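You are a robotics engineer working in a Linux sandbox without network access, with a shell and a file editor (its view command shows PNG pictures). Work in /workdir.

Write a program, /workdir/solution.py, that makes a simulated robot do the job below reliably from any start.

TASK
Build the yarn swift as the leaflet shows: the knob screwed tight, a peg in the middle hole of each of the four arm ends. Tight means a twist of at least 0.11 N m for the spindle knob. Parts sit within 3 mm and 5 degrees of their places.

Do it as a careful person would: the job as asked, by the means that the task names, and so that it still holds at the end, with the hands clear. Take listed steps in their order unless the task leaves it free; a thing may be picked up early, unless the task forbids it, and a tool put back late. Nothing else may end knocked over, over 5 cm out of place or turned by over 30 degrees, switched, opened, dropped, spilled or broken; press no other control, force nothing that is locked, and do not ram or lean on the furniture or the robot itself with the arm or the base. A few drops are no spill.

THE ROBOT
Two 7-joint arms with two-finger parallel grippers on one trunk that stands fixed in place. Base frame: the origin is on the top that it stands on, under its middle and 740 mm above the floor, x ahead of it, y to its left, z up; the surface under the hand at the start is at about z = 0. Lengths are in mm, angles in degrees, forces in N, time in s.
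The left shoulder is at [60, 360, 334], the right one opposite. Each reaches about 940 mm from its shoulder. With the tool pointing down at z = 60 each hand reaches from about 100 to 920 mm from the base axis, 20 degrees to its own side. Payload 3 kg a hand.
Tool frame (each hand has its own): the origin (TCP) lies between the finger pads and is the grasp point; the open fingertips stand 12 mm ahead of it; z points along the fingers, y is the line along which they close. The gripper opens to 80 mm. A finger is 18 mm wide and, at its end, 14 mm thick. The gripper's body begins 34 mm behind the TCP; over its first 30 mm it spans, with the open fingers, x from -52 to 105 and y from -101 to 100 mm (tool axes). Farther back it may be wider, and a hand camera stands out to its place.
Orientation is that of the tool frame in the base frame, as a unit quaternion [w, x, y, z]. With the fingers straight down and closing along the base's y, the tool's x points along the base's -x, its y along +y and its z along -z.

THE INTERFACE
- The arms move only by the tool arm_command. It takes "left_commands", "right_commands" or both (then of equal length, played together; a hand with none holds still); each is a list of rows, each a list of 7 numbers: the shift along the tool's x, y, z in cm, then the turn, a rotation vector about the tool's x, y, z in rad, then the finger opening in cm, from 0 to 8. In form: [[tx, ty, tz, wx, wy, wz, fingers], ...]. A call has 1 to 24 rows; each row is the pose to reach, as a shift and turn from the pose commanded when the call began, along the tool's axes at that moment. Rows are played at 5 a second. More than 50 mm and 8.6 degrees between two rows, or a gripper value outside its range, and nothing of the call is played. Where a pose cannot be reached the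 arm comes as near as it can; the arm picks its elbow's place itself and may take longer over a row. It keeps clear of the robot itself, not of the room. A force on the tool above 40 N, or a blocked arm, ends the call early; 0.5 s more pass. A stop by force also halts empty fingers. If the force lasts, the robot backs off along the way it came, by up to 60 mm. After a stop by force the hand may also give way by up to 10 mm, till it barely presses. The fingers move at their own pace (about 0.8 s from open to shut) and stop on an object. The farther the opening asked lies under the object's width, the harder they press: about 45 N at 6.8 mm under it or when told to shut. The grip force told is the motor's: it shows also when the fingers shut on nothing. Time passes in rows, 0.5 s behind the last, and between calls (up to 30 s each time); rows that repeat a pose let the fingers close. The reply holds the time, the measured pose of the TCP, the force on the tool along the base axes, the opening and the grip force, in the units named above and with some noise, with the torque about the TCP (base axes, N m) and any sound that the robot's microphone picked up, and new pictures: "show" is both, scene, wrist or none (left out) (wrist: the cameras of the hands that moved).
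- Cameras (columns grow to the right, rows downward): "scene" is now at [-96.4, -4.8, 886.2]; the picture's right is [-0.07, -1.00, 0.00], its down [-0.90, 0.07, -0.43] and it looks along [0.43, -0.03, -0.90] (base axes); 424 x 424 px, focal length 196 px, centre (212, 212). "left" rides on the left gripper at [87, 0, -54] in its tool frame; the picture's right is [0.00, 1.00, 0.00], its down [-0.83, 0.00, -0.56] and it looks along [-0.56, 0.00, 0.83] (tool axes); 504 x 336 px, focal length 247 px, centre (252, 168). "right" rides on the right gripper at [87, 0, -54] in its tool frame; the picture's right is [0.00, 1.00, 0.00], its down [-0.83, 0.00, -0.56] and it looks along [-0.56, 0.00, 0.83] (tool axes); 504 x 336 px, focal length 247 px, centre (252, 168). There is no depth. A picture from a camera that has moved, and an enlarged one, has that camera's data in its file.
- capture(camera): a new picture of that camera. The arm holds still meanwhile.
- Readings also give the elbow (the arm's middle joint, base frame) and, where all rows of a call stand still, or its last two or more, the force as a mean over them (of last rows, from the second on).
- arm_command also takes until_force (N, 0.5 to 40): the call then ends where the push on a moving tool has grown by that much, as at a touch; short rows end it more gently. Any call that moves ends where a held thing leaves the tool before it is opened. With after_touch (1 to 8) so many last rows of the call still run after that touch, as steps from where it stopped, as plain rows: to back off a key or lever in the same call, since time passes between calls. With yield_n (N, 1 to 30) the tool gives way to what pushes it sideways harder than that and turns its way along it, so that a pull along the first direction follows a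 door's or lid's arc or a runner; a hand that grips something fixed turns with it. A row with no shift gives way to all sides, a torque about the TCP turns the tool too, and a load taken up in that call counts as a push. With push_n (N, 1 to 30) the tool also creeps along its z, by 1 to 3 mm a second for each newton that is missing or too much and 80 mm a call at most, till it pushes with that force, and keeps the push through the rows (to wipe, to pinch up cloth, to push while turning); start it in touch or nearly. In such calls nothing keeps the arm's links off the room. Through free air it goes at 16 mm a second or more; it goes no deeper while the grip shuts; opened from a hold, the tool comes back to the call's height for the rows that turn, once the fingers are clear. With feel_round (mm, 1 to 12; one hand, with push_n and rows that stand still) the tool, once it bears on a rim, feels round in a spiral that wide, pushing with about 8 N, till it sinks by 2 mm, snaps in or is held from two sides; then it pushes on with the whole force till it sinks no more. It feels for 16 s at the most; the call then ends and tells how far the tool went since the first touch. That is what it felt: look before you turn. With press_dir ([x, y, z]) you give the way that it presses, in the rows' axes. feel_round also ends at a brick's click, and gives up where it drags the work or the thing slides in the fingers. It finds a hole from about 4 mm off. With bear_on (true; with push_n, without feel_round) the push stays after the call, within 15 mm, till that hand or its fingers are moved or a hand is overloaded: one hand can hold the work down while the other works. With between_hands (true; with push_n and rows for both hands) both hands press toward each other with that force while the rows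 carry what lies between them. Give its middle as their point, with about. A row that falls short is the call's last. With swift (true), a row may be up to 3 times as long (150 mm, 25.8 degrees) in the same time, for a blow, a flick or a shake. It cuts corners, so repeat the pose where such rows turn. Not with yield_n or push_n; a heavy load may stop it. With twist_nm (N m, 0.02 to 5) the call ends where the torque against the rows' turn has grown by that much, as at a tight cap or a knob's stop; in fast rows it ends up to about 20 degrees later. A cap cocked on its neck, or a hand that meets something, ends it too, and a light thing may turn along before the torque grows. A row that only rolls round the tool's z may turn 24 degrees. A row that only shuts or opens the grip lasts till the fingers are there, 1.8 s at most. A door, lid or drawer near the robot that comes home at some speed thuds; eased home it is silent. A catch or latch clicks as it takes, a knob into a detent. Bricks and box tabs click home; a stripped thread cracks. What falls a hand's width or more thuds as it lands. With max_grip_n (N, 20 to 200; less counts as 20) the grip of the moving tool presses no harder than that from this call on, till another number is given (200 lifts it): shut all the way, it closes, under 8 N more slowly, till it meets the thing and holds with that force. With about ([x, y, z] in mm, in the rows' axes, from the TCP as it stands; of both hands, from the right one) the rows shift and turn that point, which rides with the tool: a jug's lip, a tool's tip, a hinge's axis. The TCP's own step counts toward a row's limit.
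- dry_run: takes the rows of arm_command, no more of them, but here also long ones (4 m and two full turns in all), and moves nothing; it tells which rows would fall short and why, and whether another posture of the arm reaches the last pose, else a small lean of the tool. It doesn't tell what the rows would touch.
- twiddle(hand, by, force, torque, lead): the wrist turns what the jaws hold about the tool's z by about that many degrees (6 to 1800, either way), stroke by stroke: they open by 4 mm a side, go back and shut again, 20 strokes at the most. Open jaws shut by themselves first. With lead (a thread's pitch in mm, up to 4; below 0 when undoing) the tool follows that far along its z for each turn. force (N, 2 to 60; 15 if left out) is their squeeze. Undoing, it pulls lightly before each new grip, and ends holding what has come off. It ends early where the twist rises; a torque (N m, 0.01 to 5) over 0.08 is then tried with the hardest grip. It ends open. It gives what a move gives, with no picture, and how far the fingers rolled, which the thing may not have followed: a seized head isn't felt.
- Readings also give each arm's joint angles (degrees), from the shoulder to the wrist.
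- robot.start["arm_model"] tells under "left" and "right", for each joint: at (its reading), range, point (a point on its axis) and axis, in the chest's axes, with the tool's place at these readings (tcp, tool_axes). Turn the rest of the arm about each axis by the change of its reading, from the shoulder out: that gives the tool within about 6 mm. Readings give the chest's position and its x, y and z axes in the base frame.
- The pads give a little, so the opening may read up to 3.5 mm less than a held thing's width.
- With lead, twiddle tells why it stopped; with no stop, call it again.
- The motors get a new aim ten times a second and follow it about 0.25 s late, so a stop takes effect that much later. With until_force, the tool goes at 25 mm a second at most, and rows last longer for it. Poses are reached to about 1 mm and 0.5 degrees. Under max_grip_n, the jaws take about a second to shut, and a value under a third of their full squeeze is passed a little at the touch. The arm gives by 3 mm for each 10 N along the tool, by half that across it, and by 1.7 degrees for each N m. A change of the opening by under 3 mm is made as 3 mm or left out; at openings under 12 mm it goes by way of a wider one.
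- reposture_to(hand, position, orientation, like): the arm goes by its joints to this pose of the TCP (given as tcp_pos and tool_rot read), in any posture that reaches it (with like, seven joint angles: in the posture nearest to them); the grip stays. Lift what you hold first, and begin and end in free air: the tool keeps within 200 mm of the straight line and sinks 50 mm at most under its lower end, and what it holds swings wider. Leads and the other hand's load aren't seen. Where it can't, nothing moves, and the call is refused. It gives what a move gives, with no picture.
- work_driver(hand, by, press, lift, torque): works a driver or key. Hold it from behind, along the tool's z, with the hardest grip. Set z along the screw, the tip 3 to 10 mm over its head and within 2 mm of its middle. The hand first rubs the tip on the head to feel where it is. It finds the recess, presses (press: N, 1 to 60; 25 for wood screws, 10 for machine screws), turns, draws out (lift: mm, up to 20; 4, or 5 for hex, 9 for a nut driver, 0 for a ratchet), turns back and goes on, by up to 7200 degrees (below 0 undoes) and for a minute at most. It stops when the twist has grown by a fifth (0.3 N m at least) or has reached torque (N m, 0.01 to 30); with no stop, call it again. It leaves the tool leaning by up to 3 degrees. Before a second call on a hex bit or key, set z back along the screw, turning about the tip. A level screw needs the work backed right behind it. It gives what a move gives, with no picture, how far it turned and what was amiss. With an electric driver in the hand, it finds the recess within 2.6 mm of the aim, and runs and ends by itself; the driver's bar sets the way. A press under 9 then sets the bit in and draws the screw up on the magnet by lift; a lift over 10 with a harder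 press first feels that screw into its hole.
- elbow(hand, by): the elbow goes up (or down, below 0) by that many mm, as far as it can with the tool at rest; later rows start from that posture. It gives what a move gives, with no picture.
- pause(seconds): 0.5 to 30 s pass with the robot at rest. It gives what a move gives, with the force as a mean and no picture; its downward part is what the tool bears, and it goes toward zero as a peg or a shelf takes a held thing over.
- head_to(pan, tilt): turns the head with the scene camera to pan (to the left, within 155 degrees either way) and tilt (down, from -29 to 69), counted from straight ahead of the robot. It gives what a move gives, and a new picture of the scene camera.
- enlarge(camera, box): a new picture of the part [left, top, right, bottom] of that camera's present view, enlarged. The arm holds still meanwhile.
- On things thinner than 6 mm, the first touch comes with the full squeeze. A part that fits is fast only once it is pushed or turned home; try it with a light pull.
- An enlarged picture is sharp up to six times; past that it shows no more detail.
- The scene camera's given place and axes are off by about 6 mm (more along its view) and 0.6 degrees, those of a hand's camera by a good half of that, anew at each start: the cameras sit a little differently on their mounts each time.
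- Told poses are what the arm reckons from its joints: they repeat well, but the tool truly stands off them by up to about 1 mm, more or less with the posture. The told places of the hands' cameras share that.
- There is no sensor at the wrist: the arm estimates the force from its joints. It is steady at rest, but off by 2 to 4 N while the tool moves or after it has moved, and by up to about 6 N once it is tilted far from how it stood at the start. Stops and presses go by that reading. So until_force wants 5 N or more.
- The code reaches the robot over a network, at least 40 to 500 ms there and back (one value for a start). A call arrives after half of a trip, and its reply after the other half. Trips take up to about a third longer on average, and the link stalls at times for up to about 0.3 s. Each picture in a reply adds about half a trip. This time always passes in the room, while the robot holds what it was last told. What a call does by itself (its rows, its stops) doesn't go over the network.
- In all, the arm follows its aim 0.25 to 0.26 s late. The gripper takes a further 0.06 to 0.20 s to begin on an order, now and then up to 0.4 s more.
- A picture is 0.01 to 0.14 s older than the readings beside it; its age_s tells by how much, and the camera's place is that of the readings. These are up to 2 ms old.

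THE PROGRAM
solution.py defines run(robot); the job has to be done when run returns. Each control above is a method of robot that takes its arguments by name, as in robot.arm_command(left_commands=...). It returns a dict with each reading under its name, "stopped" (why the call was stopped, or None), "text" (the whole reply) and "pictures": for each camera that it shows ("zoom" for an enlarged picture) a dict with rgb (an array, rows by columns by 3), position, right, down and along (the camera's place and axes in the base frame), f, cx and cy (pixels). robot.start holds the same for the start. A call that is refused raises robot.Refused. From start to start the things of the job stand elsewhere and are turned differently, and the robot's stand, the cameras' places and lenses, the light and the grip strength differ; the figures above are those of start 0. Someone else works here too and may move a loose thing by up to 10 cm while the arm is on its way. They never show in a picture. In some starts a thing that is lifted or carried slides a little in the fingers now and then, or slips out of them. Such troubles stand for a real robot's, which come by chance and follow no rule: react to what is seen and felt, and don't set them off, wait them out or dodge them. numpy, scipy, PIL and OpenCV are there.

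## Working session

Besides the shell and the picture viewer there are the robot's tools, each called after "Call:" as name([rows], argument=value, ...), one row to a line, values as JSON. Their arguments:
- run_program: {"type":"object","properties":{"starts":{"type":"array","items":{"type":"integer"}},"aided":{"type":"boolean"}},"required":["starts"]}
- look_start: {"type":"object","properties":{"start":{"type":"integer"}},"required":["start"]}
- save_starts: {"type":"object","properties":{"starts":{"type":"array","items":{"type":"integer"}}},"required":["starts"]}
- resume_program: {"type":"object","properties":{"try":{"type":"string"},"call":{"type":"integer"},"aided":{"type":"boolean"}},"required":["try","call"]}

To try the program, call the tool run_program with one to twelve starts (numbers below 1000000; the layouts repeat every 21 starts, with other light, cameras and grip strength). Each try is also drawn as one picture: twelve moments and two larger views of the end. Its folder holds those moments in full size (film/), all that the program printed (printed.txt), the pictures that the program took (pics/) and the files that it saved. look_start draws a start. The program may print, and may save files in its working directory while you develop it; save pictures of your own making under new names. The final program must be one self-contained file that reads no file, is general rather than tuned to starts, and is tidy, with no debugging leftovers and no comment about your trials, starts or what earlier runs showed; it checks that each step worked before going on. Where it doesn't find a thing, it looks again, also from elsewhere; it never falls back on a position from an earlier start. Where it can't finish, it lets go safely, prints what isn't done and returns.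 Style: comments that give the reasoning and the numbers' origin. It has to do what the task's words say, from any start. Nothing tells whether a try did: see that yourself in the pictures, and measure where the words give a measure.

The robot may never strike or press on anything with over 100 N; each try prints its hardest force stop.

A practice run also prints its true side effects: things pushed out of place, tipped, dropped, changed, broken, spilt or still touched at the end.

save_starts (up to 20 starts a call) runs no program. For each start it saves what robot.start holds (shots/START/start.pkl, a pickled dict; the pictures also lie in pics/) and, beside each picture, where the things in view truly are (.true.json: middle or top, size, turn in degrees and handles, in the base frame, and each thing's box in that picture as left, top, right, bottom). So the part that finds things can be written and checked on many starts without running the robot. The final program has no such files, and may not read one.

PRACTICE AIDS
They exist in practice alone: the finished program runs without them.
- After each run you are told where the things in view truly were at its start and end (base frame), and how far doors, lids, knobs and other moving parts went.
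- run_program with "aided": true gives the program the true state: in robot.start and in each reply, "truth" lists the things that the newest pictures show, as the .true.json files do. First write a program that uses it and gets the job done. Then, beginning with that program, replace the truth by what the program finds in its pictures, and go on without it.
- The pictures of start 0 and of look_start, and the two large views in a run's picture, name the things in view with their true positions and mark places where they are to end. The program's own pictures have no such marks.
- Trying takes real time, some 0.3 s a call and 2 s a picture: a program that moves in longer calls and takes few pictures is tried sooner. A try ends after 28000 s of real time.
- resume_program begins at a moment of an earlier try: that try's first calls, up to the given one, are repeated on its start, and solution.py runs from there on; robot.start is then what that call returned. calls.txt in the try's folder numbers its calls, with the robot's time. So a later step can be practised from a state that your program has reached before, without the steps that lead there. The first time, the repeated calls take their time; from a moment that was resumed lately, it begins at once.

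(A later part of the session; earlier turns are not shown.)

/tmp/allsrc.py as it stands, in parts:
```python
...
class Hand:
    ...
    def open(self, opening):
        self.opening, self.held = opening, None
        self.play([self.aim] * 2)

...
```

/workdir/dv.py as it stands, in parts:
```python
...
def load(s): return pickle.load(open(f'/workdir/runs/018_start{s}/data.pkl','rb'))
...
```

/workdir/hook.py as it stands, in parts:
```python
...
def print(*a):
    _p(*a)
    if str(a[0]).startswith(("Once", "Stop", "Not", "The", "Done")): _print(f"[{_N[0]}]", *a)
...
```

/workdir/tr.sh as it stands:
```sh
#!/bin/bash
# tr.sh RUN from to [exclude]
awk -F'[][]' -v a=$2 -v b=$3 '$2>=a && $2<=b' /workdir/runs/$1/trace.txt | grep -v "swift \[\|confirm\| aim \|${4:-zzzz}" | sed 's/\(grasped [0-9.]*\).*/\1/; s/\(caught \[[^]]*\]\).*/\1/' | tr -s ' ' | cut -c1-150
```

```bash
cd /workdir && cat src/d_hand.py; (python3 gr.py 033_start0 033_start2 033_start4 2>&1 | tail -5)
```

```text
# ---------------------------------------------------------------------------------------------
# The hands
# ---------------------------------------------------------------------------------------------

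class Hand:
    """One arm. Rows count from the commanded pose, which no reading gives, so it is kept here."""

    def __init__(self, robot, side):
        self.robot, self.side = robot, side
        self.outward = 1 if side == "left" else -1
        self.shoulder = np.add(robot.start["chest position"], robot.start["arm_model"][side]["point"][0])
        self.correction = np.eye(4)          # of the camera's told place
        self.parked, self.tangled, self.held = False, False, None
        self.note(robot.start)
        self.aim, self.opening = self.pose, 80

    def note(self, reply):
        w, x, y, z = reply[self.side + "_tool_rot"]
        self.pose = pose_of(reply[self.side + "_tcp_pos"], Rotation.from_quat([x, y, z, w]).as_matrix())
        self.force = np.array(reply[self.side + "_contact_force"])
        self.torque = np.array(reply[self.side + "_torque"])
        self.width = reply[self.side + "_grip_width"]
        self.reply = reply

    def rows(self, poses):
        moves = [inverse(self.aim) @ pose for pose in poses]
        rows = [[*move[:3, 3] / 10, *Rotation.from_matrix(move[:3, :3]).as_rotvec(), self.opening / 10]
                for move in moves]
        return {self.side + "_commands": np.array(rows).tolist()}

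    def play(self, poses, **options):
        """Run through poses. False if a touch that the options ask for ends it early."""
        self.parked = False
        for start in range(0, len(poses), 20):      # 20 rows turn by less than half a turn
            some = poses[start:start + 20]
            self.note(self.robot.arm_command(**self.rows(some), **options))
            stopped = self.reply["stopped"]
            self.aim = self.pose if stopped else some[-1]
            if self.held is not None and self.width < 0.6 * GRIPS[self.held.shape].width:
                thing, self.held = self.held, None
                thing.forget()
                raise Trouble(f"the {thing.shape.name} slipped out of the fingers")
            if stopped and not options.keys() & {"until_force", "twist_nm"}:
                raise Trouble(f"the {self.side} arm was stopped: {stopped}")
            if stopped:
                return False
        return True

    def easiest_yaw(self, position):
        """The yaw at which the last joint is in the middle of its range of -209 to 119 degrees."""
        return heading(position - self.shoulder) - 45 * self.outward

    def coordinates(self, pose):
        """Position, yaw, pitch and roll, with the yaw counted the way the wrist has to turn."""
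        yaw, pitch, roll = tool_angles(pose)
        easiest = self.easiest_yaw(pose[:3, 3])
        return np.array([*pose[:3, 3], easiest + wrap(yaw - easiest), pitch, roll])

    def wrist(self, pose):
        """Where the wrist's joint is and which way the forearm points, with the elbow up. By the
        arm model, that joint is 207 mm behind the TCP and 88 mm off its axis, the upper arm and
        the forearm are 326 and 393 mm long, and the forearm's axis is 12 degrees off its line."""
        axis, behind = pose[:3, 2], carry(pose, -207 * Z)
        forearm = unit(behind - self.shoulder - 320 * Z)
        for _ in range(3):
            wrist = behind - 88 * unit(forearm - axis * (forearm @ axis))
            reach = wrist - self.shoulder
            length = np.linalg.norm(reach)
            bend = np.degrees(np.arccos(np.clip((length ** 2 + 393 ** 2 - 326 ** 2) / (786 * length), -1, 1)))
            forearm = turn(unit(np.cross(Z, reach)), bend + 12) @ unit(reach)
        return wrist, forearm

    def is_cramped(self, wrist):
        """The elbow folds no further than to bring the wrist within 213 mm of the shoulder. A wrist
        that is lower than the shoulder has to be able to rise past it."""
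        reach = wrist - self.shoulder
        return np.linalg.norm([*reach[:2], max(reach[2], 0)]) < 222

    def strain(self, pose):
        """A cost for how near a pose is to the limits of the arm; endless beyond them."""
        if pose[2, 2] > -0.5:
            return np.inf
        wrist, forearm = self.wrist(pose)
        hinge = np.cross(forearm, pose[:3, 2])
        roll = angle_between(hinge, np.cross(Z, wrist - self.shoulder))      # joints 5, 6 and 7
        bend = angle_between(forearm, pose[:3, 2])
        twist = abs(wrap(heading(hinge @ pose[:3, :3]) - 90 + 45 * self.outward))
        stretch = np.linalg.norm(wrist - self.shoulder)
        if twist > 150 or roll > 130 or bend < 10 or stretch > 712 or self.is_cramped(wrist):
            return np.inf
        return (3 * (twist / 125) ** 4 + (roll / 50) ** 2 + 3 * (max(0, 60 - bend) / 35) ** 4
                + 3 * ((stretch - 460) / 220) ** 4)

    def forearm(self, pose):
        """Points on the wrist and the forearm, some 70 mm thick each way."""
        wrist, forearm = self.wrist(pose)
        ball = 70 * unit(grid(*[(-1, -0.4, 0.4, 1)] * 3))
        return np.vstack([wrist - back * forearm + ball for back in (0, 60, 120)])

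    def raise_elbow(self):
        """The elbow wanders off sideways over many moves, and the wrist then works near its limits."""
        side = unit(np.cross(Z, self.wrist(self.pose)[0] - self.shoulder))
        if abs(side @ (self.reply[self.side + "_elbow"] - self.shoulder)) > 110:
            self.note(self.robot.elbow(hand=self.side, by=200))

    def path(self, start, goal, mm=40.0, degrees=8.0):
        a, b = self.coordinates(start), self.coordinates(goal)
        yaw, pitch, roll = np.abs(b - a)[3:]
        count = int(max(apart(start, goal) / mm, np.hypot(yaw + roll, pitch) / degrees)) + 1
        return [pose_of(c[:3], tool_rotation(*c[3:])) for c in np.linspace(a, b, count + 1)[1:]]

    def move(self, goal, mm=40.0, degrees=8.0, **options):
        return self.play(self.path(self.aim, goal, mm, degrees), **options)

    def roll(self, angle, rows, **options):
        turns = np.linspace(0, angle, rows + 1)[1:]
        return self.play([self.aim @ pose_of(rotation=turn(Z, part)) for part in turns], **options)

    def glide(self, goal, mm=40.0, degrees=8.0):
        """A move through free air, after which a plain miss shows that the aim was not as kept."""
        self.move(goal, mm, degrees)
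        miss = Rotation.from_matrix(self.aim[:3, :3].T @ self.pose[:3, :3]).magnitude()
        self.tangled = apart(self.aim, self.pose) > 15 or np.degrees(miss) > 10
        if apart(self.aim, self.pose) > 1.2 or np.degrees(miss) > 0.4:
            self.aim = self.pose
        if self.tangled:
            raise Trouble(f"the {self.side} arm has run into its limits")

    def untangle(self):
        """Rise into free air and go by the joints back to a posture like the first one."""
        self.tangled = False
        self.move(pose_of([*self.aim[:2, 3], 400], self.aim[:3, :3]))
        self.note(self.robot.reposture_to(hand=self.side, position=[500, 300 * self.outward, 400],
                                          orientation=[0, 0, 1, 0],
                                          like=list(self.robot.start[self.side + "_joint angles"])))
        self.aim = self.pose

    def settle(self, goal, mm=20.0):
        """Go to a pose in free air as exactly as the joints' friction allows."""
        self.glide(goal, mm)
        for _ in range(4):
            miss = goal[:3, 3] - self.pose[:3, 3]
            if np.linalg.norm(miss * [1, 1, 0.4]) < 0.45:
                return
            self.aim = shifted(self.aim, 0.7 * (self.pose[:3, 3] - self.aim[:3, 3]))
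            self.glide(goal)
        if apart(goal, self.pose) > 2:
            raise Trouble(f"the {self.side} hand does not get to its place")

    def reaches(self, poses):
        """Whether the arm can go through some poses, one after the other."""
        legs = itertools.pairwise([self.aim] + poses)
        rows = [pose for start, goal in legs for pose in self.path(start, goal, 1000, 90)]
        return "every row is in reach" in self.robot.dry_run(**self.rows(rows[:24]))["text"]

    def open(self, opening):
        self.opening, self.held = opening, None
        self.play([self.aim] * 2)

    def reach_down(self, tool):
        """Bring the open fingers down the last 40 mm, gently enough to stop at a touch."""
        self.settle(shifted(tool, 40 * Z))
        if not self.move(tool, until_force=8) and self.pose[2, 3] > tool[2, 3] + 2.5:
            raise Trouble("the fingers met something on their way down")

    def shut_on(self, shape):
        self.opening = 0
        self.play([self.aim] * 2)
        # The pads give, so the opening may read 3.5 mm under the width.
        if not -4.5 < self.width - GRIPS[shape].width < 2:
            raise Trouble(f"the fingers did not shut on the {shape.name}")

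    def look(self):
        self.play([self.aim], show="wrist")
        return Picture(self.reply["pictures"][self.side], self.correction, self.pose, self.width)

    def zoom(self, picture, point, radius):
        """An enlargement of the picture just taken, round a point."""
        corners = point + radius * grid((-1.5, 1.5), (-1, 1), [0]) @ picture.camera[:3, :3].T
        reply = self.robot.enlarge(camera=self.side, box=picture.box_around(corners))
        return Picture(reply["pictures"]["zoom"], self.correction, self.pose, self.width)

    def points(self):
        """Points on the hand and on what it holds, in the tool frame."""
        if self.held is None:
            return hand_points(self.opening)
        load = carry(self.held.local, self.held.shape.skin[:, :3])
        return np.vstack([hand_points(round(self.width)), load])


def viewpoint(point, yaw, pitch, distance):
    """The tool pose at which the hand camera looks at a point from a distance."""
    rotation = tool_rotation(yaw, pitch)
    return pose_of(point - rotation @ (LENS + distance * turn(Y, -CAMERA_LEAN) @ Z), rotation)
```

```bash
cd /workdir && ls runs/033_start0; cat runs/033_start0/printed.txt | head -40; ./tr.sh 033_start0 560 900 | head -80
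```

```text
calls.txt
film
film.png
log.pkl
pics
printed.txt
snap.pkl
solution.py
trace.txt
[348] Once more: the washer has moved.
[568] The knob holds against 0.36 N m.
[611] Once more: forced drop of the peg.
[761] Once more: the peg is hemmed in.
[792] Once more: there is no way to take the peg as it lies.
[823] Once more: there is no room to put the peg down.
[823] Once more: there is no room to put the peg down.
[823] Once more: there is no room to put the peg down.
[823] Once more: there is no room to put the peg down.
[823] Once more: there is no room to put the peg down.
[823] Once more: there is no room to put the peg down.
[823] Once more: there is no room to put the peg down.
[823] Once more: there is no room to put the peg down.
[823] Once more: there is no room to put the peg down.
[823] Once more: there is no room to put the peg down.
[823] Stopped: a step has failed twelve times.
[827] Not done: an arm end has no peg.
calls 827 cpu 109
[568] The knob holds against 0.36 N m.
[568] holds True at 2088 [0.13, 0.09, 0.16, 0.3, 0.17, 0.19, 0.28, 0.34, 0.36, 0.38]
[574] sits knob True [0.4 0.6 0.1] tilt 1.2 q 0.91
[589] carried [516.4 -20. 22. ] yaw 84.3 tilt 0.0 -> [516. -20.4 22. ] yaw 90.4 tilt 0.0 goal [515. -20. 22.] yaw 90.1 tilt 0.0
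[589] home [516.4 -20. 22. ] yaw 84.3 tilt 0.0 -> [516. -20.4 22. ] yaw 90.4 tilt 0.0 of [515. -20. 22.] yaw 90.1 tilt 0.0
[596] examine peg [415.2 169.8 65.5] yaw 0.6 tilt 0.0 moved [0.6 0.8 0. ] lost []
[600] plan right cost 1.7 open 27 pick [415.2 169.8 92. 105.6 0. -0. ] place [ 628.8 -126.8 160. 61.7 0. 0. ]
[607] grasped 14.9
[611] Once more: forced drop of the peg.
[615] seek peg None
[621] survey lost: []
[627] examine peg [415. 227.9 65.5] yaw 1.3 tilt 0.0 moved [-0.2 -0.3 -0. ] lost []
[631] plan right cost 1.8 open 27 pick [415. 227.9 92. 106.3 0. 0. ] place [ 628. -126.5 160. 61.5 0. 0. ]
[639] grasped 14.9
[643] in hand [ 0.1 -0.4 -0.1] [ 0. 0.2 -0. ] s 0.97
[651] inserted entry 16 end 0.0 at -0.5 off [ 0.4 -0.1] caught []
[655] sits peg True [ 0.5 -0.6 -0.5] tilt 0.4 q 0.92
[655] home [515.7 -19.8 22. ] yaw 90.2 tilt 0.0 -> [515.7 -19.8 22. ] yaw 90.2 tilt 0.0 of [515. -20. 22.] yaw 90.1 tilt 0.0
[663] examine peg [415.2 285.9 65.5] yaw 0.1 tilt 0.0 moved [ 0.3 0.1 -0. ] lost []
[664] plan left cost 2.5 open 27 pick [415.2 285.9 94. -29.9 16. -0. ] place [ 409. -132.2 162. -103.5 16. 0. ]
[676] grasped 14.9
[680] in hand [ 0.2 0.1 -0.9] [0.3 0.1 0.1] s 0.97
[689] inserted entry 16 end 0.0 at -0.6 off [0.3 0.2] caught []
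[693] sits peg True [ 0. -0. 0.1] tilt 0.4 q 0.97
[693] home [515.9 -20.3 22. ] yaw 90.2 tilt 0.0 -> [515.9 -20.3 22. ] yaw 90.2 tilt 0.0 of [515. -20. 22.] yaw 90.1 tilt 0.0
[698] examine peg [415. 343.8 65.5] yaw -0.2 tilt 0.0 moved [-0.1 -0.5 -0. ] lost []
[699] plan left cost 2.6 open 27 pick [415. 343.8 94. -0.2 16. -0. ] place [ 622.2 92.6 162. -103.3 16. 0. ]
[706] grasped 14.9
[710] in hand [ 1. 0.4 -0.5] [0. 0.1 0. ] s 0.95
[722] inserted entry 16 end 0.0 at -1.2 off [ 0.4 -0.1] caught []
[726] sits peg True [ 0.2 0.2 -0.4] tilt 0.5 q 0.96
[726] home [516.1 -20.7 22. ] yaw 90.3 tilt 0.0 -> [516.1 -20.7 22. ] yaw 90.3 tilt 0.0 of [515. -20. 22.] yaw 90.1 tilt 0.0
[733] examine peg [458.8 222.3 19.5] yaw 9.8 tilt 90.0 moved [ 0.6 0.5 -0. ] lost []
[752] swung to 56.4
[761] examine peg [457.7 222.5 19.5] yaw 9.9 tilt 90.0 moved [-1. 0.2 0. ] lost []
[761] Once more: the peg is hemmed in.
[769] examine peg [458.1 222.3 19.5] yaw 10.4 tilt 90.0 moved [ 0.3 -0.1 0. ] lost []
[770] plan left cost 40.9 open 21 pick [463.1 194.9 26.7 -79.6 26. 0. ] place [500. 247.8 26.7 90.1 26. 0. ]
[782] grasped 13.9
[786] in hand [ 0.5 -0.5 -0.7] [-0.2 -1. 0.3] s 0.96
[792] put down peg [500.4 220.7 21. ] yaw -179.7 tilt 90.0
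[792] Once more: there is no way to take the peg as it lies.
[800] examine peg [502.4 220.6 19.5] yaw -179.4 tilt 90.0 moved [ 2. -0.1 -1.5] lost []
[807] plan right cost 15.2 open 27 pick [502.7 196.7 24.3 90.6 -2. -0. ] place [500. 196.1 24.3 90.1 -2. -0. ]
[819] grasped 13.9
[823] in hand [ 3. -0.2 -4. ] [-0. -2.2 0. ] s 0.81
[823] Once more: there is no room to put the peg down.
[823] Once more: there is no room to put the peg down.
[823] Once more: there is no room to put the peg down.
[823] Once more: there is no room to put the peg down.
[823] Once more: there is no room to put the peg down.
[823] Once more: there is no room to put the peg down.
[823] Once more: there is no room to put the peg down.
[823] Once more: there is no room to put the peg down.
[823] Once more: there is no room to put the peg down.
[823] Once more: there is no room to put the peg down.
[823] Stopped: a step has failed twelve times.
[827] Not done: an arm end has no peg.
```

```bash
cd /workdir && cat gr.py; cat hook.py
```

```text
"""grab(run, calls, fn): replay with the run's own source and keep the arguments of the last fn call at each of the calls; cached states"""
from dv import *
import rp
from rp import Run
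def replay(run,stop,patch=None):
    R=Run(run); ns={'_REPLAY':True}; full=open(R.d+'/solution.py').read(); src=full.split('# ---- development hook')[0]
    if '_DROPS = {}' in full: src+=full[full.index('_DROPS = {}'):full.index('_run = run')]
    exec(compile(src,'/tmp/rsrc.py','exec'),ns); ns['print']=lambda *a:None
    class Rb:
        n=0; start=R.reply(0); Refused=RuntimeError
        def __getattr__(r,name):
            def call(**k):
                if patch: patch(Rb.n,ns,b)
                Rb.n+=1
                if Rb.n>stop: raise rp.Halt()
                assert R.log[Rb.n][0]==name
                return R.reply(Rb.n)
            return call
    b=ns['Builder'](Rb())
    try: b.build()
    except (rp.Halt,ns["Trouble"]): pass
    return R,ns,b
def snapshots(run):
    """state of the bench after every call, as plain data"""
    f=f'/workdir/runs/{run}/snap.pkl'
    if os.path.exists(f): return pickle.load(open(f,'rb'))
    S={}
    def patch(n,ns,b):
        S[n]=dict(things=[(t.pose,t.lost,t.carrier is not None) for t in b.bench.things],board=b.bench.board,clutter=b.bench.clutter,
                  corr={h.side:h.correction for h in b.hands},held={h.side:b.bench.things.index(h.held) for h in b.hands if h.held})
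    replay(run,len(Run(run).log)-1,patch); pickle.dump(S,open(f,'wb')); return S
def bench_at(S,n):
    b=Bench(); s=S[n]; b.board=pose_of((515,min((-70,-20,30),key=lambda y:abs(y-s['things'][1][0][1,3])),5.5),turn(Z,90)); b.clutter=s['clutter']
    for t,(p,l,c) in zip(b.things,s['things']): t.put(p); t.lost=l
    return b
def pic_at(R,S,n):
    r=R.reply(n); c=list(r['pictures'])[0]; m=n
    while R.log[m][0]!='arm_command': m-=1
    rr=R.log[m][2]; h=list(rr['pictures'])[0]; q=rr[h+'_tool_rot']
    return Picture(r['pictures'][c],S[n]['corr'][h],pose_of(rr[h+'_tcp_pos'],Rotation.from_quat([q[1],q[2],q[3],q[0]]).as_matrix()),rr[h+'_grip_width'])
def crop(p,items,point,half=125,sc=2,others=(),label=''):
    im=draw(p,items,sc,others); u=(p.project(point)[0]*sc).astype(int); H=half*sc//2*1
    im=cv2.copyMakeBorder(im,2*H,2*H,2*H,2*H,cv2.BORDER_CONSTANT); u=np.clip(u,0,[im.shape[1]-4*H,im.shape[0]-4*H])
    im=im[u[1]+H:u[1]+3*H,u[0]+H:u[0]+3*H].copy(); cv2.putText(im,str(label),(3,14),0,.5,(255,255,0)); return im
if __name__=='__main__':
    for r in sys.argv[1:]: snapshots(r)


# ---- development hook (not part of the final program) ----
import pickle as _pk, time as _tm, traceback as _tb
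np.set_printoptions(precision=1, suppress=True, linewidth=200)
_LOG = []; _N = [0]; _OUT = []
def _p(*a):
    _OUT.append(f"[{_N[0]}] " + " ".join(str(x) for x in a))
_print = print
def print(*a):
    _p(*a)
    if str(a[0]).startswith(("Once", "Stop", "Not", "The", "Done")): _print(f"[{_N[0]}]", *a)
def _d(p): return f"{p[:3,3]} yaw {heading(p[:3,0]):.1f} tilt {angle_between(p[:3,2],Z):.1f}"
class _Rec:
    def __init__(s, robot): s._r = robot; s.start = robot.start; s.Refused = robot.Refused; s._keep("start", {}, robot.start)
    def _keep(s, name, k, r):
        r = dict(r); r["pictures"] = {c: {a: b for a, b in p.items() if a != "rgb"} for c, p in (r.get("pictures") or {}).items()}
        _LOG.append((name, k, r))
    def __getattr__(s, name):
        def call(**k):
            r = getattr(s._r, name)(**k); _N[0] += 1; s._keep(name, k, r); return r
        return call
def _wrap(cls, name, after=None, before=None):
    f = getattr(cls, name)
    def g(self, *a, **k):
        b = before(self, *a, **k) if before else None
        r = f(self, *a, **k)
        if after: after(self, r, b, *a, **k)
        return r
    setattr(cls, name, g)
_wrap(Worker, "survey", lambda s, r, b: _p("survey lost:", [t.shape.name for t in s.bench.lost()]))
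_wrap(Worker, "calibrate", lambda s, r, b, *a: _p("cal", [h.correction[:3, 3] for h in s.hands], _d(s.bench.base.pose), "head", s.head_correction[:3, 3], "lost", [t.shape.name for t in s.bench.lost()]))
_wrap(Worker, "examine", lambda s, r, b, t: _p("examine", t.shape.name, _d(t.pose), "moved", t.position - b[:3, 3], "lost", [t.shape.name for t in s.bench.lost()]), lambda s, t: t.pose)
_wrap(Worker, "confirm", lambda s, r, b, h, t: _p("  confirm", r[:3, 3] - t.position))
_wrap(Worker, "plan", lambda s, r, b, t, *a, **k: _p(f"  plan {r.hand.side} cost {r.cost:.1f} open {r.opening} pick", r.hand.coordinates(t.pose @ r.grip), "place", r.hand.coordinates(r.place)))
_wrap(Worker, "grasp", lambda s, r, b, t, pl: _p("  grasped", r.width, r.reply[r.side + "_joint angles"]))
def _inhand(s, r, b, h, pic):
    d = inverse(h.held.local) @ b
    _p("  in hand", h.held.local[:3, 3] - b[:3, 3], np.degrees(cv2.Rodrigues(h.held.local[:3, :3] @ b[:3, :3].T)[0].ravel()), f"s {support([pic], *h.held):.2f}")
_wrap(Worker, "fit_in_hand", _inhand, lambda s, h, pic: h.held.local)
_wrap(Worker, "put_down", lambda s, r, b, h, *a: _p("  put down", b.shape.name, _d(b.pose)), lambda s, h, *a: h.held)
_wrap(Builder, "locate_swift", lambda s, r, b, pic: _p("  swift", _d(s.bench.base.pose), f"q {quality([pic], *s.bench.base, s.bench.besides(s.bench.base)):.2f} wheel {heading(s.wheel.local[:3,0]):.1f}"))
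_wrap(Builder, "take_aim", lambda s, r, b, h, seat, pl: _p("  aim", (r @ h.held.local)[:3, 3] - seat.position))
def _ins(s, r, b, h, tool, entry, end):
    zs = [l[2][h.side + "_tcp_pos"][2] - tool[2, 3] for l in _LOG[b + 1:] if l[0] == "arm_command"]
    ups = [f"{a:.0f}" for a, c in zip(zs[3:], zs[4:]) if c > a + 1]
    _p(f"  inserted entry {entry:.0f} end {end:.1f} at {zs[-1]:.1f} off", (h.pose[:3, 3] - tool[:3, 3])[:2], "caught", ups, h.reply[h.side + "_joint angles"])
_wrap(Worker, "insert", _ins, lambda s, *a: _N[0])
def _sits(s, r, b, seat, pic):
    o = s.bench.besides(seat.part); pose = refine([pic], *seat.part, deviations((0.7, 0.7, 3), 2), o, reaches=(6, 4, 3, 2))
    _p("  sits", seat.shape.name, r, pose[:3, 3] - seat.position, f"tilt {angle_between(pose[:3,2], seat.part.pose[:3,2]):.1f} q {quality([pic], seat.shape, pose, o):.2f}")
_wrap(Builder, "sits", _sits)
_wrap(Builder, "seek", lambda s, r, b, pics, seat, part: _p("  seek", seat.shape.name, None if r is None else (r[:3, 3] - seat.position, _d(r))))
_wrap(Builder, "swing", lambda s, r, b, a: _p(f"  swung to {a:.1f}"))
def _hf(s, r, b, h, zero):
    _p(f"  holds {r} at {s.screwed:.0f}", [round(l[2][h.side + "_torque"][2] - float(zero), 2) for l in _LOG[b + 1:] if len(l[1].get(h.side + "_commands", [])) == 2])
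_wrap(Builder, "holds_fast", _hf, lambda s, *a: _N[0])
_wrap(Builder, "bring_home", lambda s, r, b: _p("home", _d(b), "->", _d(s.bench.base.pose), "of", _d(s.home)), lambda s: s.bench.base.pose)
_wrap(Builder, "carry_swift", lambda s, r, b, g: _p("  carried", _d(b), "->", _d(s.bench.base.pose), "goal", _d(g)), lambda s, g: s.bench.base.pose)
_DROPS = {}
#DROPS#
_aim = Builder.take_aim
def _drop(s, hand, seat, plan):
    todo = _DROPS.get(round(s.robot.start["left_tcp_pos"][0], 1), [])
    for item in todo:
        if item[0] == seat.shape.name:
            todo.remove(item)
            if len(item) == 1: break
            goal = shifted(hand.aim, (plan.place[:3, 3] - hand.aim[:3, 3]) * [item[1], item[1], 0] + 130 * Z)
            goal = goal @ pose_of(rotation=turn(Y, item[2]))
            s.travel(hand, shifted(goal, Z * max(0, s.room(hand.held).lift(carry(goal, hand.points()), 10))))
            thing = hand.held
            hand.open(plan.opening + 10); thing.forget()
            raise Trouble(f"forced drop of the {thing.shape.name}")
    return _aim(s, hand, seat, plan)
Builder.take_aim = _drop
_run = run
def run(robot):
    t = _tm.process_time()
    try: _run(_Rec(robot))
    except Exception: _print(_tb.format_exc()[-900:]); _p(_tb.format_exc())
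    finally:
        _print(f"calls {_N[0]} cpu {_tm.process_time() - t:.0f}")
        if not globals().get("_REPLAY"):
            _pk.dump(_LOG, open("log.pkl", "wb")); open("trace.txt", "w").write("\n".join(_OUT) + "\n")
```

```bash
cd /workdir && cat t22.py; python3 - <<'P'
import pickle
L=pickle.load(open('runs/033_start0/log.pkl','rb'))
for n in range(801,808):
    print(n,L[n][0],len(list(L[n][1].values())[0]) if L[n][0]=='dry_run' else '',L[n][2]['text'][:700].replace('\n',' '))
P
```

```text
from dv import *
from rp import Run
R=Run(sys.argv[1])
for n in range(int(sys.argv[2]),int(sys.argv[3])):
    name,k,r=R.log[n]
    h='left' if 'left_commands' in k or k.get('hand')=='left' else 'right'
    if name in('arm_command','elbow'):
        q=r[h+'_tool_rot']; P=pose_of(r[h+'_tcp_pos'],Rotation.from_quat([q[1],q[2],q[3],q[0]]).as_matrix())
        print(n,h[0],len(k.get(h+'_commands',[])),np.round(P[:3,3],1),np.round(tool_angles(P),1),r[h+'_torque'][2],'F',r[h+'_contact_force'],'w',r[h+'_grip_width'],r['stopped'] or '',list(r['pictures']), 'SOUND' if 'sound' in r['text'].lower() else '')
    else: print(n,name,list(r['pictures']))
801 dry_run 7 left hand would fall short: row 6, 7 (row 6: joint 2, 7 at its end (1 is at the shoulder); short by 12.0 mm and 49.0 degrees; another posture of the arm reaches the last pose)
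802 dry_run 7 left hand would fall short: row 6, 7 (row 6: joint 2, 7 at its end (1 is at the shoulder); short by 15.0 mm and 53.0 degrees; another posture of the arm reaches the last pose)
803 dry_run 7 left hand would fall short: row 6, 7 (row 6: joint 2, 7 at its end (1 is at the shoulder); short by 16.0 mm and 57.0 degrees; another posture of the arm reaches the last pose)
804 arm_command  clock: 1234.0 left_tcp_pos: [536.9, 242.1, 299.4] left_tool_rot: [-0.282, -0.249, 0.923, -0.077] left_contact_force: [-0.2, 0.5, 0.4] left_torque: [-0.05, -0.15, -0.09] left_grip_width: 79.9 left_finger_force: 0.1 left_joint angles: [-35.1, 11.5, 43.6, 111.8, 13.2, 86.7, 36.0] left_elbow: [192.0, 383.0, 632.2] right_tcp_pos: [421.3, -618.3, 330.2] right_tool_rot: [0.002, 0.0, 1.0, -0.001] right_contact_force: [0.3, 1.2, -0.4] right_torque: [-0.32, 0.11, -0.3] right_grip_width: 79.7 right_finger_force: 0.0 right_joint angles: [-16.0, -18.7, -18.4, 138.1, -6.8, 59.7, -30.2] right_elbow: [27.0, -378.1, 658.0] left joints allow a turn about the tool's z of: [300.0, -80.0] chest position: [0.1, 0
805 arm_command  clock: 1236.8 left_tcp_pos: [480.5, 400.1, 299.8] left_tool_rot: [0.001, 0.386, 0.923, 0.002] left_contact_force: [-0.1, -2.3, 1.0] left_torque: [0.19, -0.19, 0.08] left_grip_width: 79.9 left_finger_force: 0.1 left_joint angles: [-34.0, -22.1, 27.7, 144.4, 12.0, 55.7, -60.3] left_elbow: [39.2, 300.0, 654.0] right_tcp_pos: [421.3, -618.3, 330.2] right_tool_rot: [0.002, 0.0, 1.0, -0.001] right_contact_force: [0.6, 1.2, -0.4] right_torque: [-0.29, 0.15, -0.26] right_grip_width: 79.7 right_finger_force: 0.1 right_joint angles: [-16.0, -18.7, -18.4, 138.1, -6.7, 59.7, -30.2] right_elbow: [27.0, -378.1, 658.0] left joints allow a turn about the tool's z of: [160.0, -210.0] chest position: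 [0.1, 0.
806 arm_command  clock: 1238.6 left_tcp_pos: [419.3, 620.0, 329.5] left_tool_rot: [-0.003, -0.003, 1.0, -0.003] left_contact_force: [-0.7, 1.0, -0.8] left_torque: [-0.02, -0.32, 0.14] left_grip_width: 79.9 left_finger_force: 0.0 left_joint angles: [-52.9, -18.1, 16.1, 137.8, 5.7, 60.2, -40.0] left_elbow: [64.0, 328.0, 658.9] right_tcp_pos: [421.4, -618.1, 330.2] right_tool_rot: [0.002, -0.001, 1.0, -0.001] right_contact_force: [0.6, 1.2, -0.1] right_torque: [-0.28, 0.19, -0.22] right_grip_width: 79.7 right_finger_force: 0.1 right_joint angles: [-16.0, -18.7, -18.4, 138.1, -6.8, 59.7, -30.2] right_elbow: [27.0, -378.1, 658.0] left joints allow a turn about the tool's z of: [180.0, -200.0] chest position: [0.1
807 dry_run 6 every row is in reach
```

```bash
cd /workdir && cat runs/033_start4/printed.txt | head -40; ./tr.sh 033_start4 600 1200 "home\|sits\|inserted" | head -90
```

```text
[123] Once more: the spacer slipped out of the fingers.
[642] The knob holds against 0.34 N m.
[683] Once more: forced drop of the peg.
[823] Once more: there is no way to take the peg as it lies.
[852] Once more: there is no way to take the peg as it lies.
[882] Once more: there is no way to take the peg as it lies.
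[913] Once more: there is no way to take the peg as it lies.
[933] Once more: the fingers met something on their way down.
[966] Once more: there is no way to take the peg as it lies.
[998] Once more: there is no way to take the peg as it lies.
[1026] Once more: the peg slipped out of the fingers.
[1058] Once more: the fingers met something on their way down.
[1078] Once more: the fingers met something on their way down.
[1106] Once more: the peg slipped out of the fingers.
[1146] Once more: the peg slipped out of the fingers.
[1146] Stopped: a step has failed twelve times.
[1150] Not done: an arm end has no peg.
calls 1150 cpu 135
[603] holds False at 2108 [0.06, -0.12]
[624] holds False at 2125 [0.13, 0.2, 0.11, 0.12, -0.0, 0.09]
[642] The knob holds against 0.34 N m.
[642] holds True at 2160 [0.29, 0.26, 0.35, 0.41]
[661] carried [518.6 -16.3 22. ] yaw 89.6 tilt 0.0 -> [515.3 -20.7 22. ] yaw 90.1 tilt 0.0 goal [515.1 -20.5 22. ] yaw 90.0 tilt 0.0
[668] examine peg [415.4 169.6 65.5] yaw 0.1 tilt 0.0 moved [0.8 0.5 0. ] lost []
[672] plan right cost 1.7 open 27 pick [415.4 169.6 92. 105.1 0. 0. ] place [ 624.8 -130.4 160. 60. -0. -0. ]
[679] grasped 15.0
[683] Once more: forced drop of the peg.
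[688] seek peg None
[694] survey lost: []
[700] examine peg [415.2 227.4 65.5] yaw 1.3 tilt 0.0 moved [-0.2 -0.6 -0. ] lost []
[704] plan right cost 1.8 open 27 pick [415.2 227.4 92. 106.3 -0. -0. ] place [ 624.5 -128.9 160. 60.1 -0. -0. ]
[712] grasped 15.0
[716] in hand [ 0.6 -0. -0.5] [-0.2 0.1 0. ] s 0.99
[736] examine peg [415.5 285.4 65.5] yaw 0.9 tilt 0.0 moved [ 0.3 -0.3 0. ] lost []
[737] plan left cost 2.7 open 27 pick [415.5 285.4 94. -44.1 16. 0. ] place [ 405.1 -129.1 162. -120. 16. 0. ]
[745] grasped 14.8
[749] in hand [ 0.8 0.3 -0.4] [-0.1 0.2 -0. ] s 0.98
[769] examine peg [415.3 343.5 65.5] yaw -0.1 tilt 0.0 moved [-0.1 -0.4 0. ] lost []
[770] plan left cost 2.6 open 27 pick [415.3 343.5 94. -0.1 16. 0. ] place [ 625.9 89.1 162. -105. 16. -0. ]
[777] grasped 15.0
[781] in hand [ 0.7 -0.4 -0.9] [-0.3 -0. -0. ] s 0.99
[802] examine peg [552.8 -38.4 107.7] yaw -164.7 tilt 88.3 moved [-2.8 -0.4 4.8] lost []
[806] plan right cost 49.8 open 21 pick [559.1 -61.4 115. -74.7 3.7 0. ] place [ 570. -226.3 27.5 90. 2. -0. ]
[813] grasped 13.8
[817] in hand [ 0.5 -0.9 -0.5] [ 0.1 -0.4 -0. ] s 0.96
[823] put down peg [ 570.7 -250.1 19.9] yaw -0.0 tilt 89.5
[823] Once more: there is no way to take the peg as it lies.
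[831] examine peg [ 568.2 -249.8 19.5] yaw -0.1 tilt 90.0 moved [-2.5 0.3 -0.4] lost []
[835] plan right cost 25.5 open 27 pick [ 568.1 -273.7 24.3 89.9 -2. -0. ] place [ 546.1 -250. 24.3 0. -2. -0. ]
[843] grasped 13.8
[847] in hand [-0.1 0.5 1.2] [ 0. 3.6 -0.3] s 0.91
[852] put down peg [ 569.9 -250.4 20.3] yaw 0.2 tilt 89.6
[852] Once more: there is no way to take the peg as it lies.
[860] examine peg [ 570.1 -251.4 19.5] yaw 0.0 tilt 90.0 moved [ 0.3 -1. -0.8] lost []
[864] plan right cost 25.4 open 27 pick [ 570.1 -275.3 24.3 90. -2. -0. ] place [ 546.1 -250. 24.3 0. -2. -0. ]
[873] grasped 13.8
[877] in hand [-1. -0.1 4. ] [ 0. 6. -0.3] s 0.92
[882] put down peg [ 569.9 -249.9 20.1] yaw 0.2 tilt 89.9
[882] Once more: there is no way to take the peg as it lies.
[890] examine peg [ 570. -251.4 19.5] yaw 0.2 tilt 90.0 moved [ 0.1 -1.5 -0.6] lost []
[894] plan right cost 25.4 open 27 pick [ 570.1 -275.3 24.3 90.2 -2. -0. ] place [ 546.1 -250. 24.3 0. -2. -0. ]
[904] grasped 13.8
[908] in hand [-0.5 0.9 -1.4] [-0. 0.7 -0.3] s 0.92
[913] put down peg [ 570.5 -250.4 21.3] yaw -89.8 tilt 89.9
[913] Once more: there is no way to take the peg as it lies.
[921] examine peg [ 570.5 -250.6 19.5] yaw -90.3 tilt 90.0 moved [-0. -0.2 -1.8] lost []
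[925] plan left cost 40.4 open 27 pick [ 541.2 -250.5 26.9 -180.3 42. -0. ] place [ 412.3 90. 162.7 -164.8 -48. 0. ]
[933] Once more: the fingers met something on their way down.
[943] examine peg [ 570.3 -250.8 19.5] yaw -90.4 tilt 90.0 moved [ 0.5 0.6 -0. ] lost []
[948] plan left cost 21.4 open 27 pick [ 544.8 -250.7 25.4 -0.4 -10. -0. ] place [ 544.6 -250. 25.4 0. -10. -0. ]
[957] grasped 14.0
[961] in hand [-2.1 -0.4 0.5] [-0. -0.4 -0.1] s 0.93
[966] put down peg [ 570.1 -250.5 19.3] yaw -90.0 tilt 90.2
[966] Once more: there is no way to take the peg as it lies.
[976] examine peg [ 567.9 -249.8 19.5] yaw -90.8 tilt 90.0 moved [-2.2 0.7 0.2] lost []
[981] plan left cost 21.4 open 27 pick [ 544. -249.4 24.3 -0.8 -2. -0. ] place [ 546.1 -250. 24.3 0. -2. -0. ]
[989] grasped 13.8
[993] in hand [-0.5 -0.1 -2.1] [ 0.1 -2. -0.3] s 0.98
[998] put down peg [ 570.3 -251. 21. ] yaw -89.8 tilt 90.2
[998] Once more: there is no way to take the peg as it lies.
[1008] examine peg [ 568.8 -249.4 19.5] yaw -90.7 tilt 90.0 moved [-1.5 1.6 -1.5] lost []
[1013] plan left cost 21.4 open 27 pick [ 544.9 -249.1 24.3 -0.7 -2. -0. ] place [ 546.1 -250. 24.3 0. -2. -0. ]
[1023] grasped 13.8
[1026] Once more: the peg slipped out of the fingers.
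[1032] seek peg None
[1038] survey lost: []
[1045] examine peg [ 576. -252.3 19.5] yaw -88.9 tilt 90.0 moved [-3.5 0.1 2.2] lost []
[1048] plan left cost 24.3 open 27 pick [ 546.8 -252.9 26.9 -178.9 42. 0. ] place [ 402.6 79.1 162.7 -157.1 -48. 0. ]
[1058] Once more: the fingers met something on their way down.
[1068] examine peg [ 576.2 -252.2 19.5] yaw -88.8 tilt 90.0 moved [ 0.2 0. -0. ] lost []
[1071] plan left cost 24.3 open 27 pick [ 547. -252.8 26.9 -178.8 42. -0. ] place [ 402.6 79.1 162.7 -157.1 -48. 0. ]
[1078] Once more: the fingers met something on their way down.
[1088] examine peg [ 576.5 -250.6 19.5] yaw -90.3 tilt 90.0 moved [ 0.4 1.9 -0. ] lost []
[1094] plan right cost 19.1 open 27 pick [ 601.9 -250.8 25.4 -0.3 10. 0. ] place [ 605.4 -250. 25.4 0. 10. 0. ]
[1103] grasped 14.0
[1106] Once more: the peg slipped out of the fingers.
[1112] seek peg None
[1118] survey lost: []
[1125] examine peg [ 577.8 -252. 19.5] yaw -90.5 tilt 90.0 moved [-3.7 1. 2.9] lost []
[1131] plan right cost 25.4 open 27 pick [ 601.7 -252.2 24.3 179.5 -2. -0. ] place [ 556.1 -250. 24.3 0. -2. -0. ]
[1143] grasped 14.0
[1146] Once more: the peg slipped out of the fingers.
[1146] Stopped: a step has failed twelve times.
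[1150] Not done: an arm end has no peg.
```

```bash
cd /workdir && python3 t22.py 033_start4 1018 1027; echo; python3 t22.py 033_start4 1100 1107; echo;  python3 t22.py 033_start4 1140 1147; echo; python3 t22.py 033_start4 930 934;  python3 t22.py 033_start4 1056 1059; python3 t22.py 033_start4 1076 1079; python3 t22.py 033_start4 118 124
```

```text
1018 l 1 [ 544.4 -249.    69.7] [-0.9 -1.8 -0. ] 0.24 F [1.1, 0.4, 0.8] w 26.8  ['left'] 
1019 l 1 [ 544.4 -250.2   64.9] [ 0.  -2.1  0.1] 0.41 F [0.6, 1.2, -0.1] w 26.8  [] 
1020 l 1 [ 545.3 -250.2   63.9] [ 0.  -1.9 -0. ] 0.41 F [0.1, 0.8, -0.4] w 26.8  [] 
1021 l 2 [ 545.2 -249.6   23.9] [ 0.  -1.9 -0. ] 0.13 F [1.8, 0.1, 0.1] w 26.8  [] 
1022 l 1 [ 545.1 -249.9   24.3] [ 0.  -1.9  0.1] 0.14 F [1.7, 0.0, 0.0] w 26.8  ['left'] 
1023 l 2 [ 545.1 -249.9   24.2] [ 0.  -1.9  0.1] 0.12 F [1.7, 0.0, 0.1] w 13.8  [] 
1024 l 14 [ 545.2 -249.8  216.5] [ 0.  -1.9  0.1] 0.23 F [2.2, -0.1, 0.6] w 13.8  [] 
1025 l 1 [ 545.  -249.9  215.9] [ 0.  -1.9  0.1] 0.21 F [2.1, 0.0, 0.6] w 13.8  [] 
1026 l 11 [ 545.5 -249.7  127.7] [ 0.  -1.9 -0. ] -0.2 F [0.5, 1.1, 0.5] w 0.0 stopped in row 7 (left hand): the held thing left the tool; the commanded pose is now the measured one [] 

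1100 r 1 [ 601.3 -250.9   65.5] [ 0.3 10.1 -0.4] 0.17 F [-2.0, -1.3, 1.2] w 26.8  [] 
1101 r 2 [ 601.  -250.7   25. ] [ 0.3 10.1 -0.4] 0.08 F [-0.9, -1.5, 2.2] w 26.8  [] 
1102 r 1 [ 601.  -250.9   25.3] [ 0.3 10.1 -0.4] 0.09 F [-0.9, -1.5, 2.2] w 26.8  ['right'] 
1103 r 2 [ 601.  -250.9   25.2] [ 0.3 10.1 -0.4] 0.09 F [-0.9, -1.5, 2.2] w 14.0  [] 
1104 r 13 [ 600.9 -251.   198.1] [ 0.3 10.1 -0.4] 0.06 F [-0.8, -0.3, 0.7] w 14.0  [] 
1105 r 1 [ 600.8 -251.   197.7] [ 0.3 10.1 -0.4] 0.04 F [-0.9, -0.3, 1.1] w 14.0  [] 
1106 r 10 [ 601.1 -250.4  146.2] [ 0.3 10.1 -0.4] 0.24 F [-1.5, 0.0, 0.3] w 0.0 stopped in row 4 (right hand): the held thing left the tool; the commanded pose is now the measured one [] 

1140 r 1 [ 602.  -252.3   64.4] [-179.5   -2.1    0. ] 0.13 F [0.3, 0.0, 2.2] w 27.2  [] 
1141 r 1 [ 602.7 -251.5   24.3] [-179.5   -2.1    0. ] 0.11 F [-0.2, -1.6, 1.0] w 27.2  [] 
1142 r 1 [ 602.6 -251.5   24.5] [-179.5   -2.1    0. ] 0.11 F [-0.3, -1.6, 0.8] w 27.2  ['right'] 
1143 r 2 [ 602.6 -251.6   24.5] [-179.5   -2.1    0. ] 0.11 F [-0.2, -1.6, 0.9] w 14.0  [] 
1144 r 12 [ 602.1 -252.   184. ] [-179.5   -2.1    0. ] 0.09 F [-0.8, -0.4, -0.2] w 14.0  [] 
1145 r 1 [ 602.2 -252.   184.1] [-179.5   -2.1    0. ] 0.09 F [-0.7, -0.4, -0.2] w 14.0  [] 
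1146 r 9 [ 602.5 -252.5   65. ] [-179.5   -2.1    0. ] 0.03 F [-0.2, 0.2, 0.7] w 0.0 stopped in row 9 (right hand): the held thing left the tool; the commanded pose is now the measured one [] 

930 l 1 [ 539.7 -252.5   68.6] [-179.7   41.9   -0.1] 0.06 F [3.2, 0.1, 0.7] w 26.8  [] 
931 l 1 [ 540.7 -252.7   68.4] [-179.7   41.9   -0.3] 0.02 F [2.9, -0.1, 0.5] w 26.8  [] 
932 l 1 [ 540.6 -251.5   66. ] [-179.7   42.3    0.3] 0.15 F [2.7, -0.5, 0.3] w 26.8  [] 
933 l 1 [ 539.  -254.8   64.6] [-179.4   42.5   -0.4] -0.01 F [3.3, 0.9, -0.5] w 26.8 stopped in row 1 (left hand): the arm was blocked (forearm on something outside); the commanded pose is now the measured one [] 
1056 l 1 [ 546.6 -251.8   66.8] [-179.3   41.9   -0.3] 0.23 F [1.7, -0.1, -0.9] w 26.5  [] 
1057 l 1 [ 546.7 -252.7   66.8] [-179.3   41.9   -0.3] 0.15 F [1.6, -0.2, -0.9] w 26.5  [] 
1058 l 2 [ 545.5 -262.3   51.8] [-178.9   42.3   -1.7] 0.07 F [2.3, -1.5, -1.1] w 26.5 stopped in row 2 (left hand): the arm was blocked (hand on something outside); the commanded pose is now the measured one [] 
1076 l 1 [ 545.8 -253.9   72.2] [-178.5   41.9   -0.3] 0.06 F [2.3, 0.9, 0.3] w 26.5  ['left'] 
1077 l 1 [ 546.9 -252.7   67. ] [-179.9   41.8    0.5] 0.08 F [1.7, 0.0, 0.1] w 26.5  [] 
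1078 l 1 [ 545.6 -261.7   42.3] [-179.7   42.5   -0.9] 0.12 F [1.7, -0.1, -0.4] w 26.5 stopped in row 1 (left hand): the arm was blocked (hand on something outside); the commanded pose is now the measured one [] 
118 r 1 [ 516.2 -229.7   90.2] [31.1 49.9 -0.4] 0.45 F [-2.5, -0.2, 0.8] w 43.8  [] 
119 r 1 [ 515.9 -229.5   91.2] [31.1 49.9 -0.4] 0.33 F [-2.1, 0.1, 0.4] w 43.8  [] 
120 r 2 [ 515.3 -229.2   50.4] [31.1 49.9 -0.4] 0.47 F [-2.6, 0.3, 1.5] w 43.8  [] 
121 r 1 [ 515.3 -229.1   50.5] [31.1 49.9 -0.4] 0.47 F [-2.5, 0.3, 1.5] w 43.8  ['right'] 
122 r 2 [ 515.3 -229.1   50.5] [31.1 49.9 -0.4] 0.47 F [-2.5, 0.3, 1.5] w 31.2  [] 
123 r 10 [ 515.6 -229.9  182.4] [31.1 49.9 -0.4] 0.49 F [-3.4, -0.5, -1.1] w 0.0 stopped in row 10 (right hand): the held thing left the tool; the commanded pose is now the measured one [] 
```

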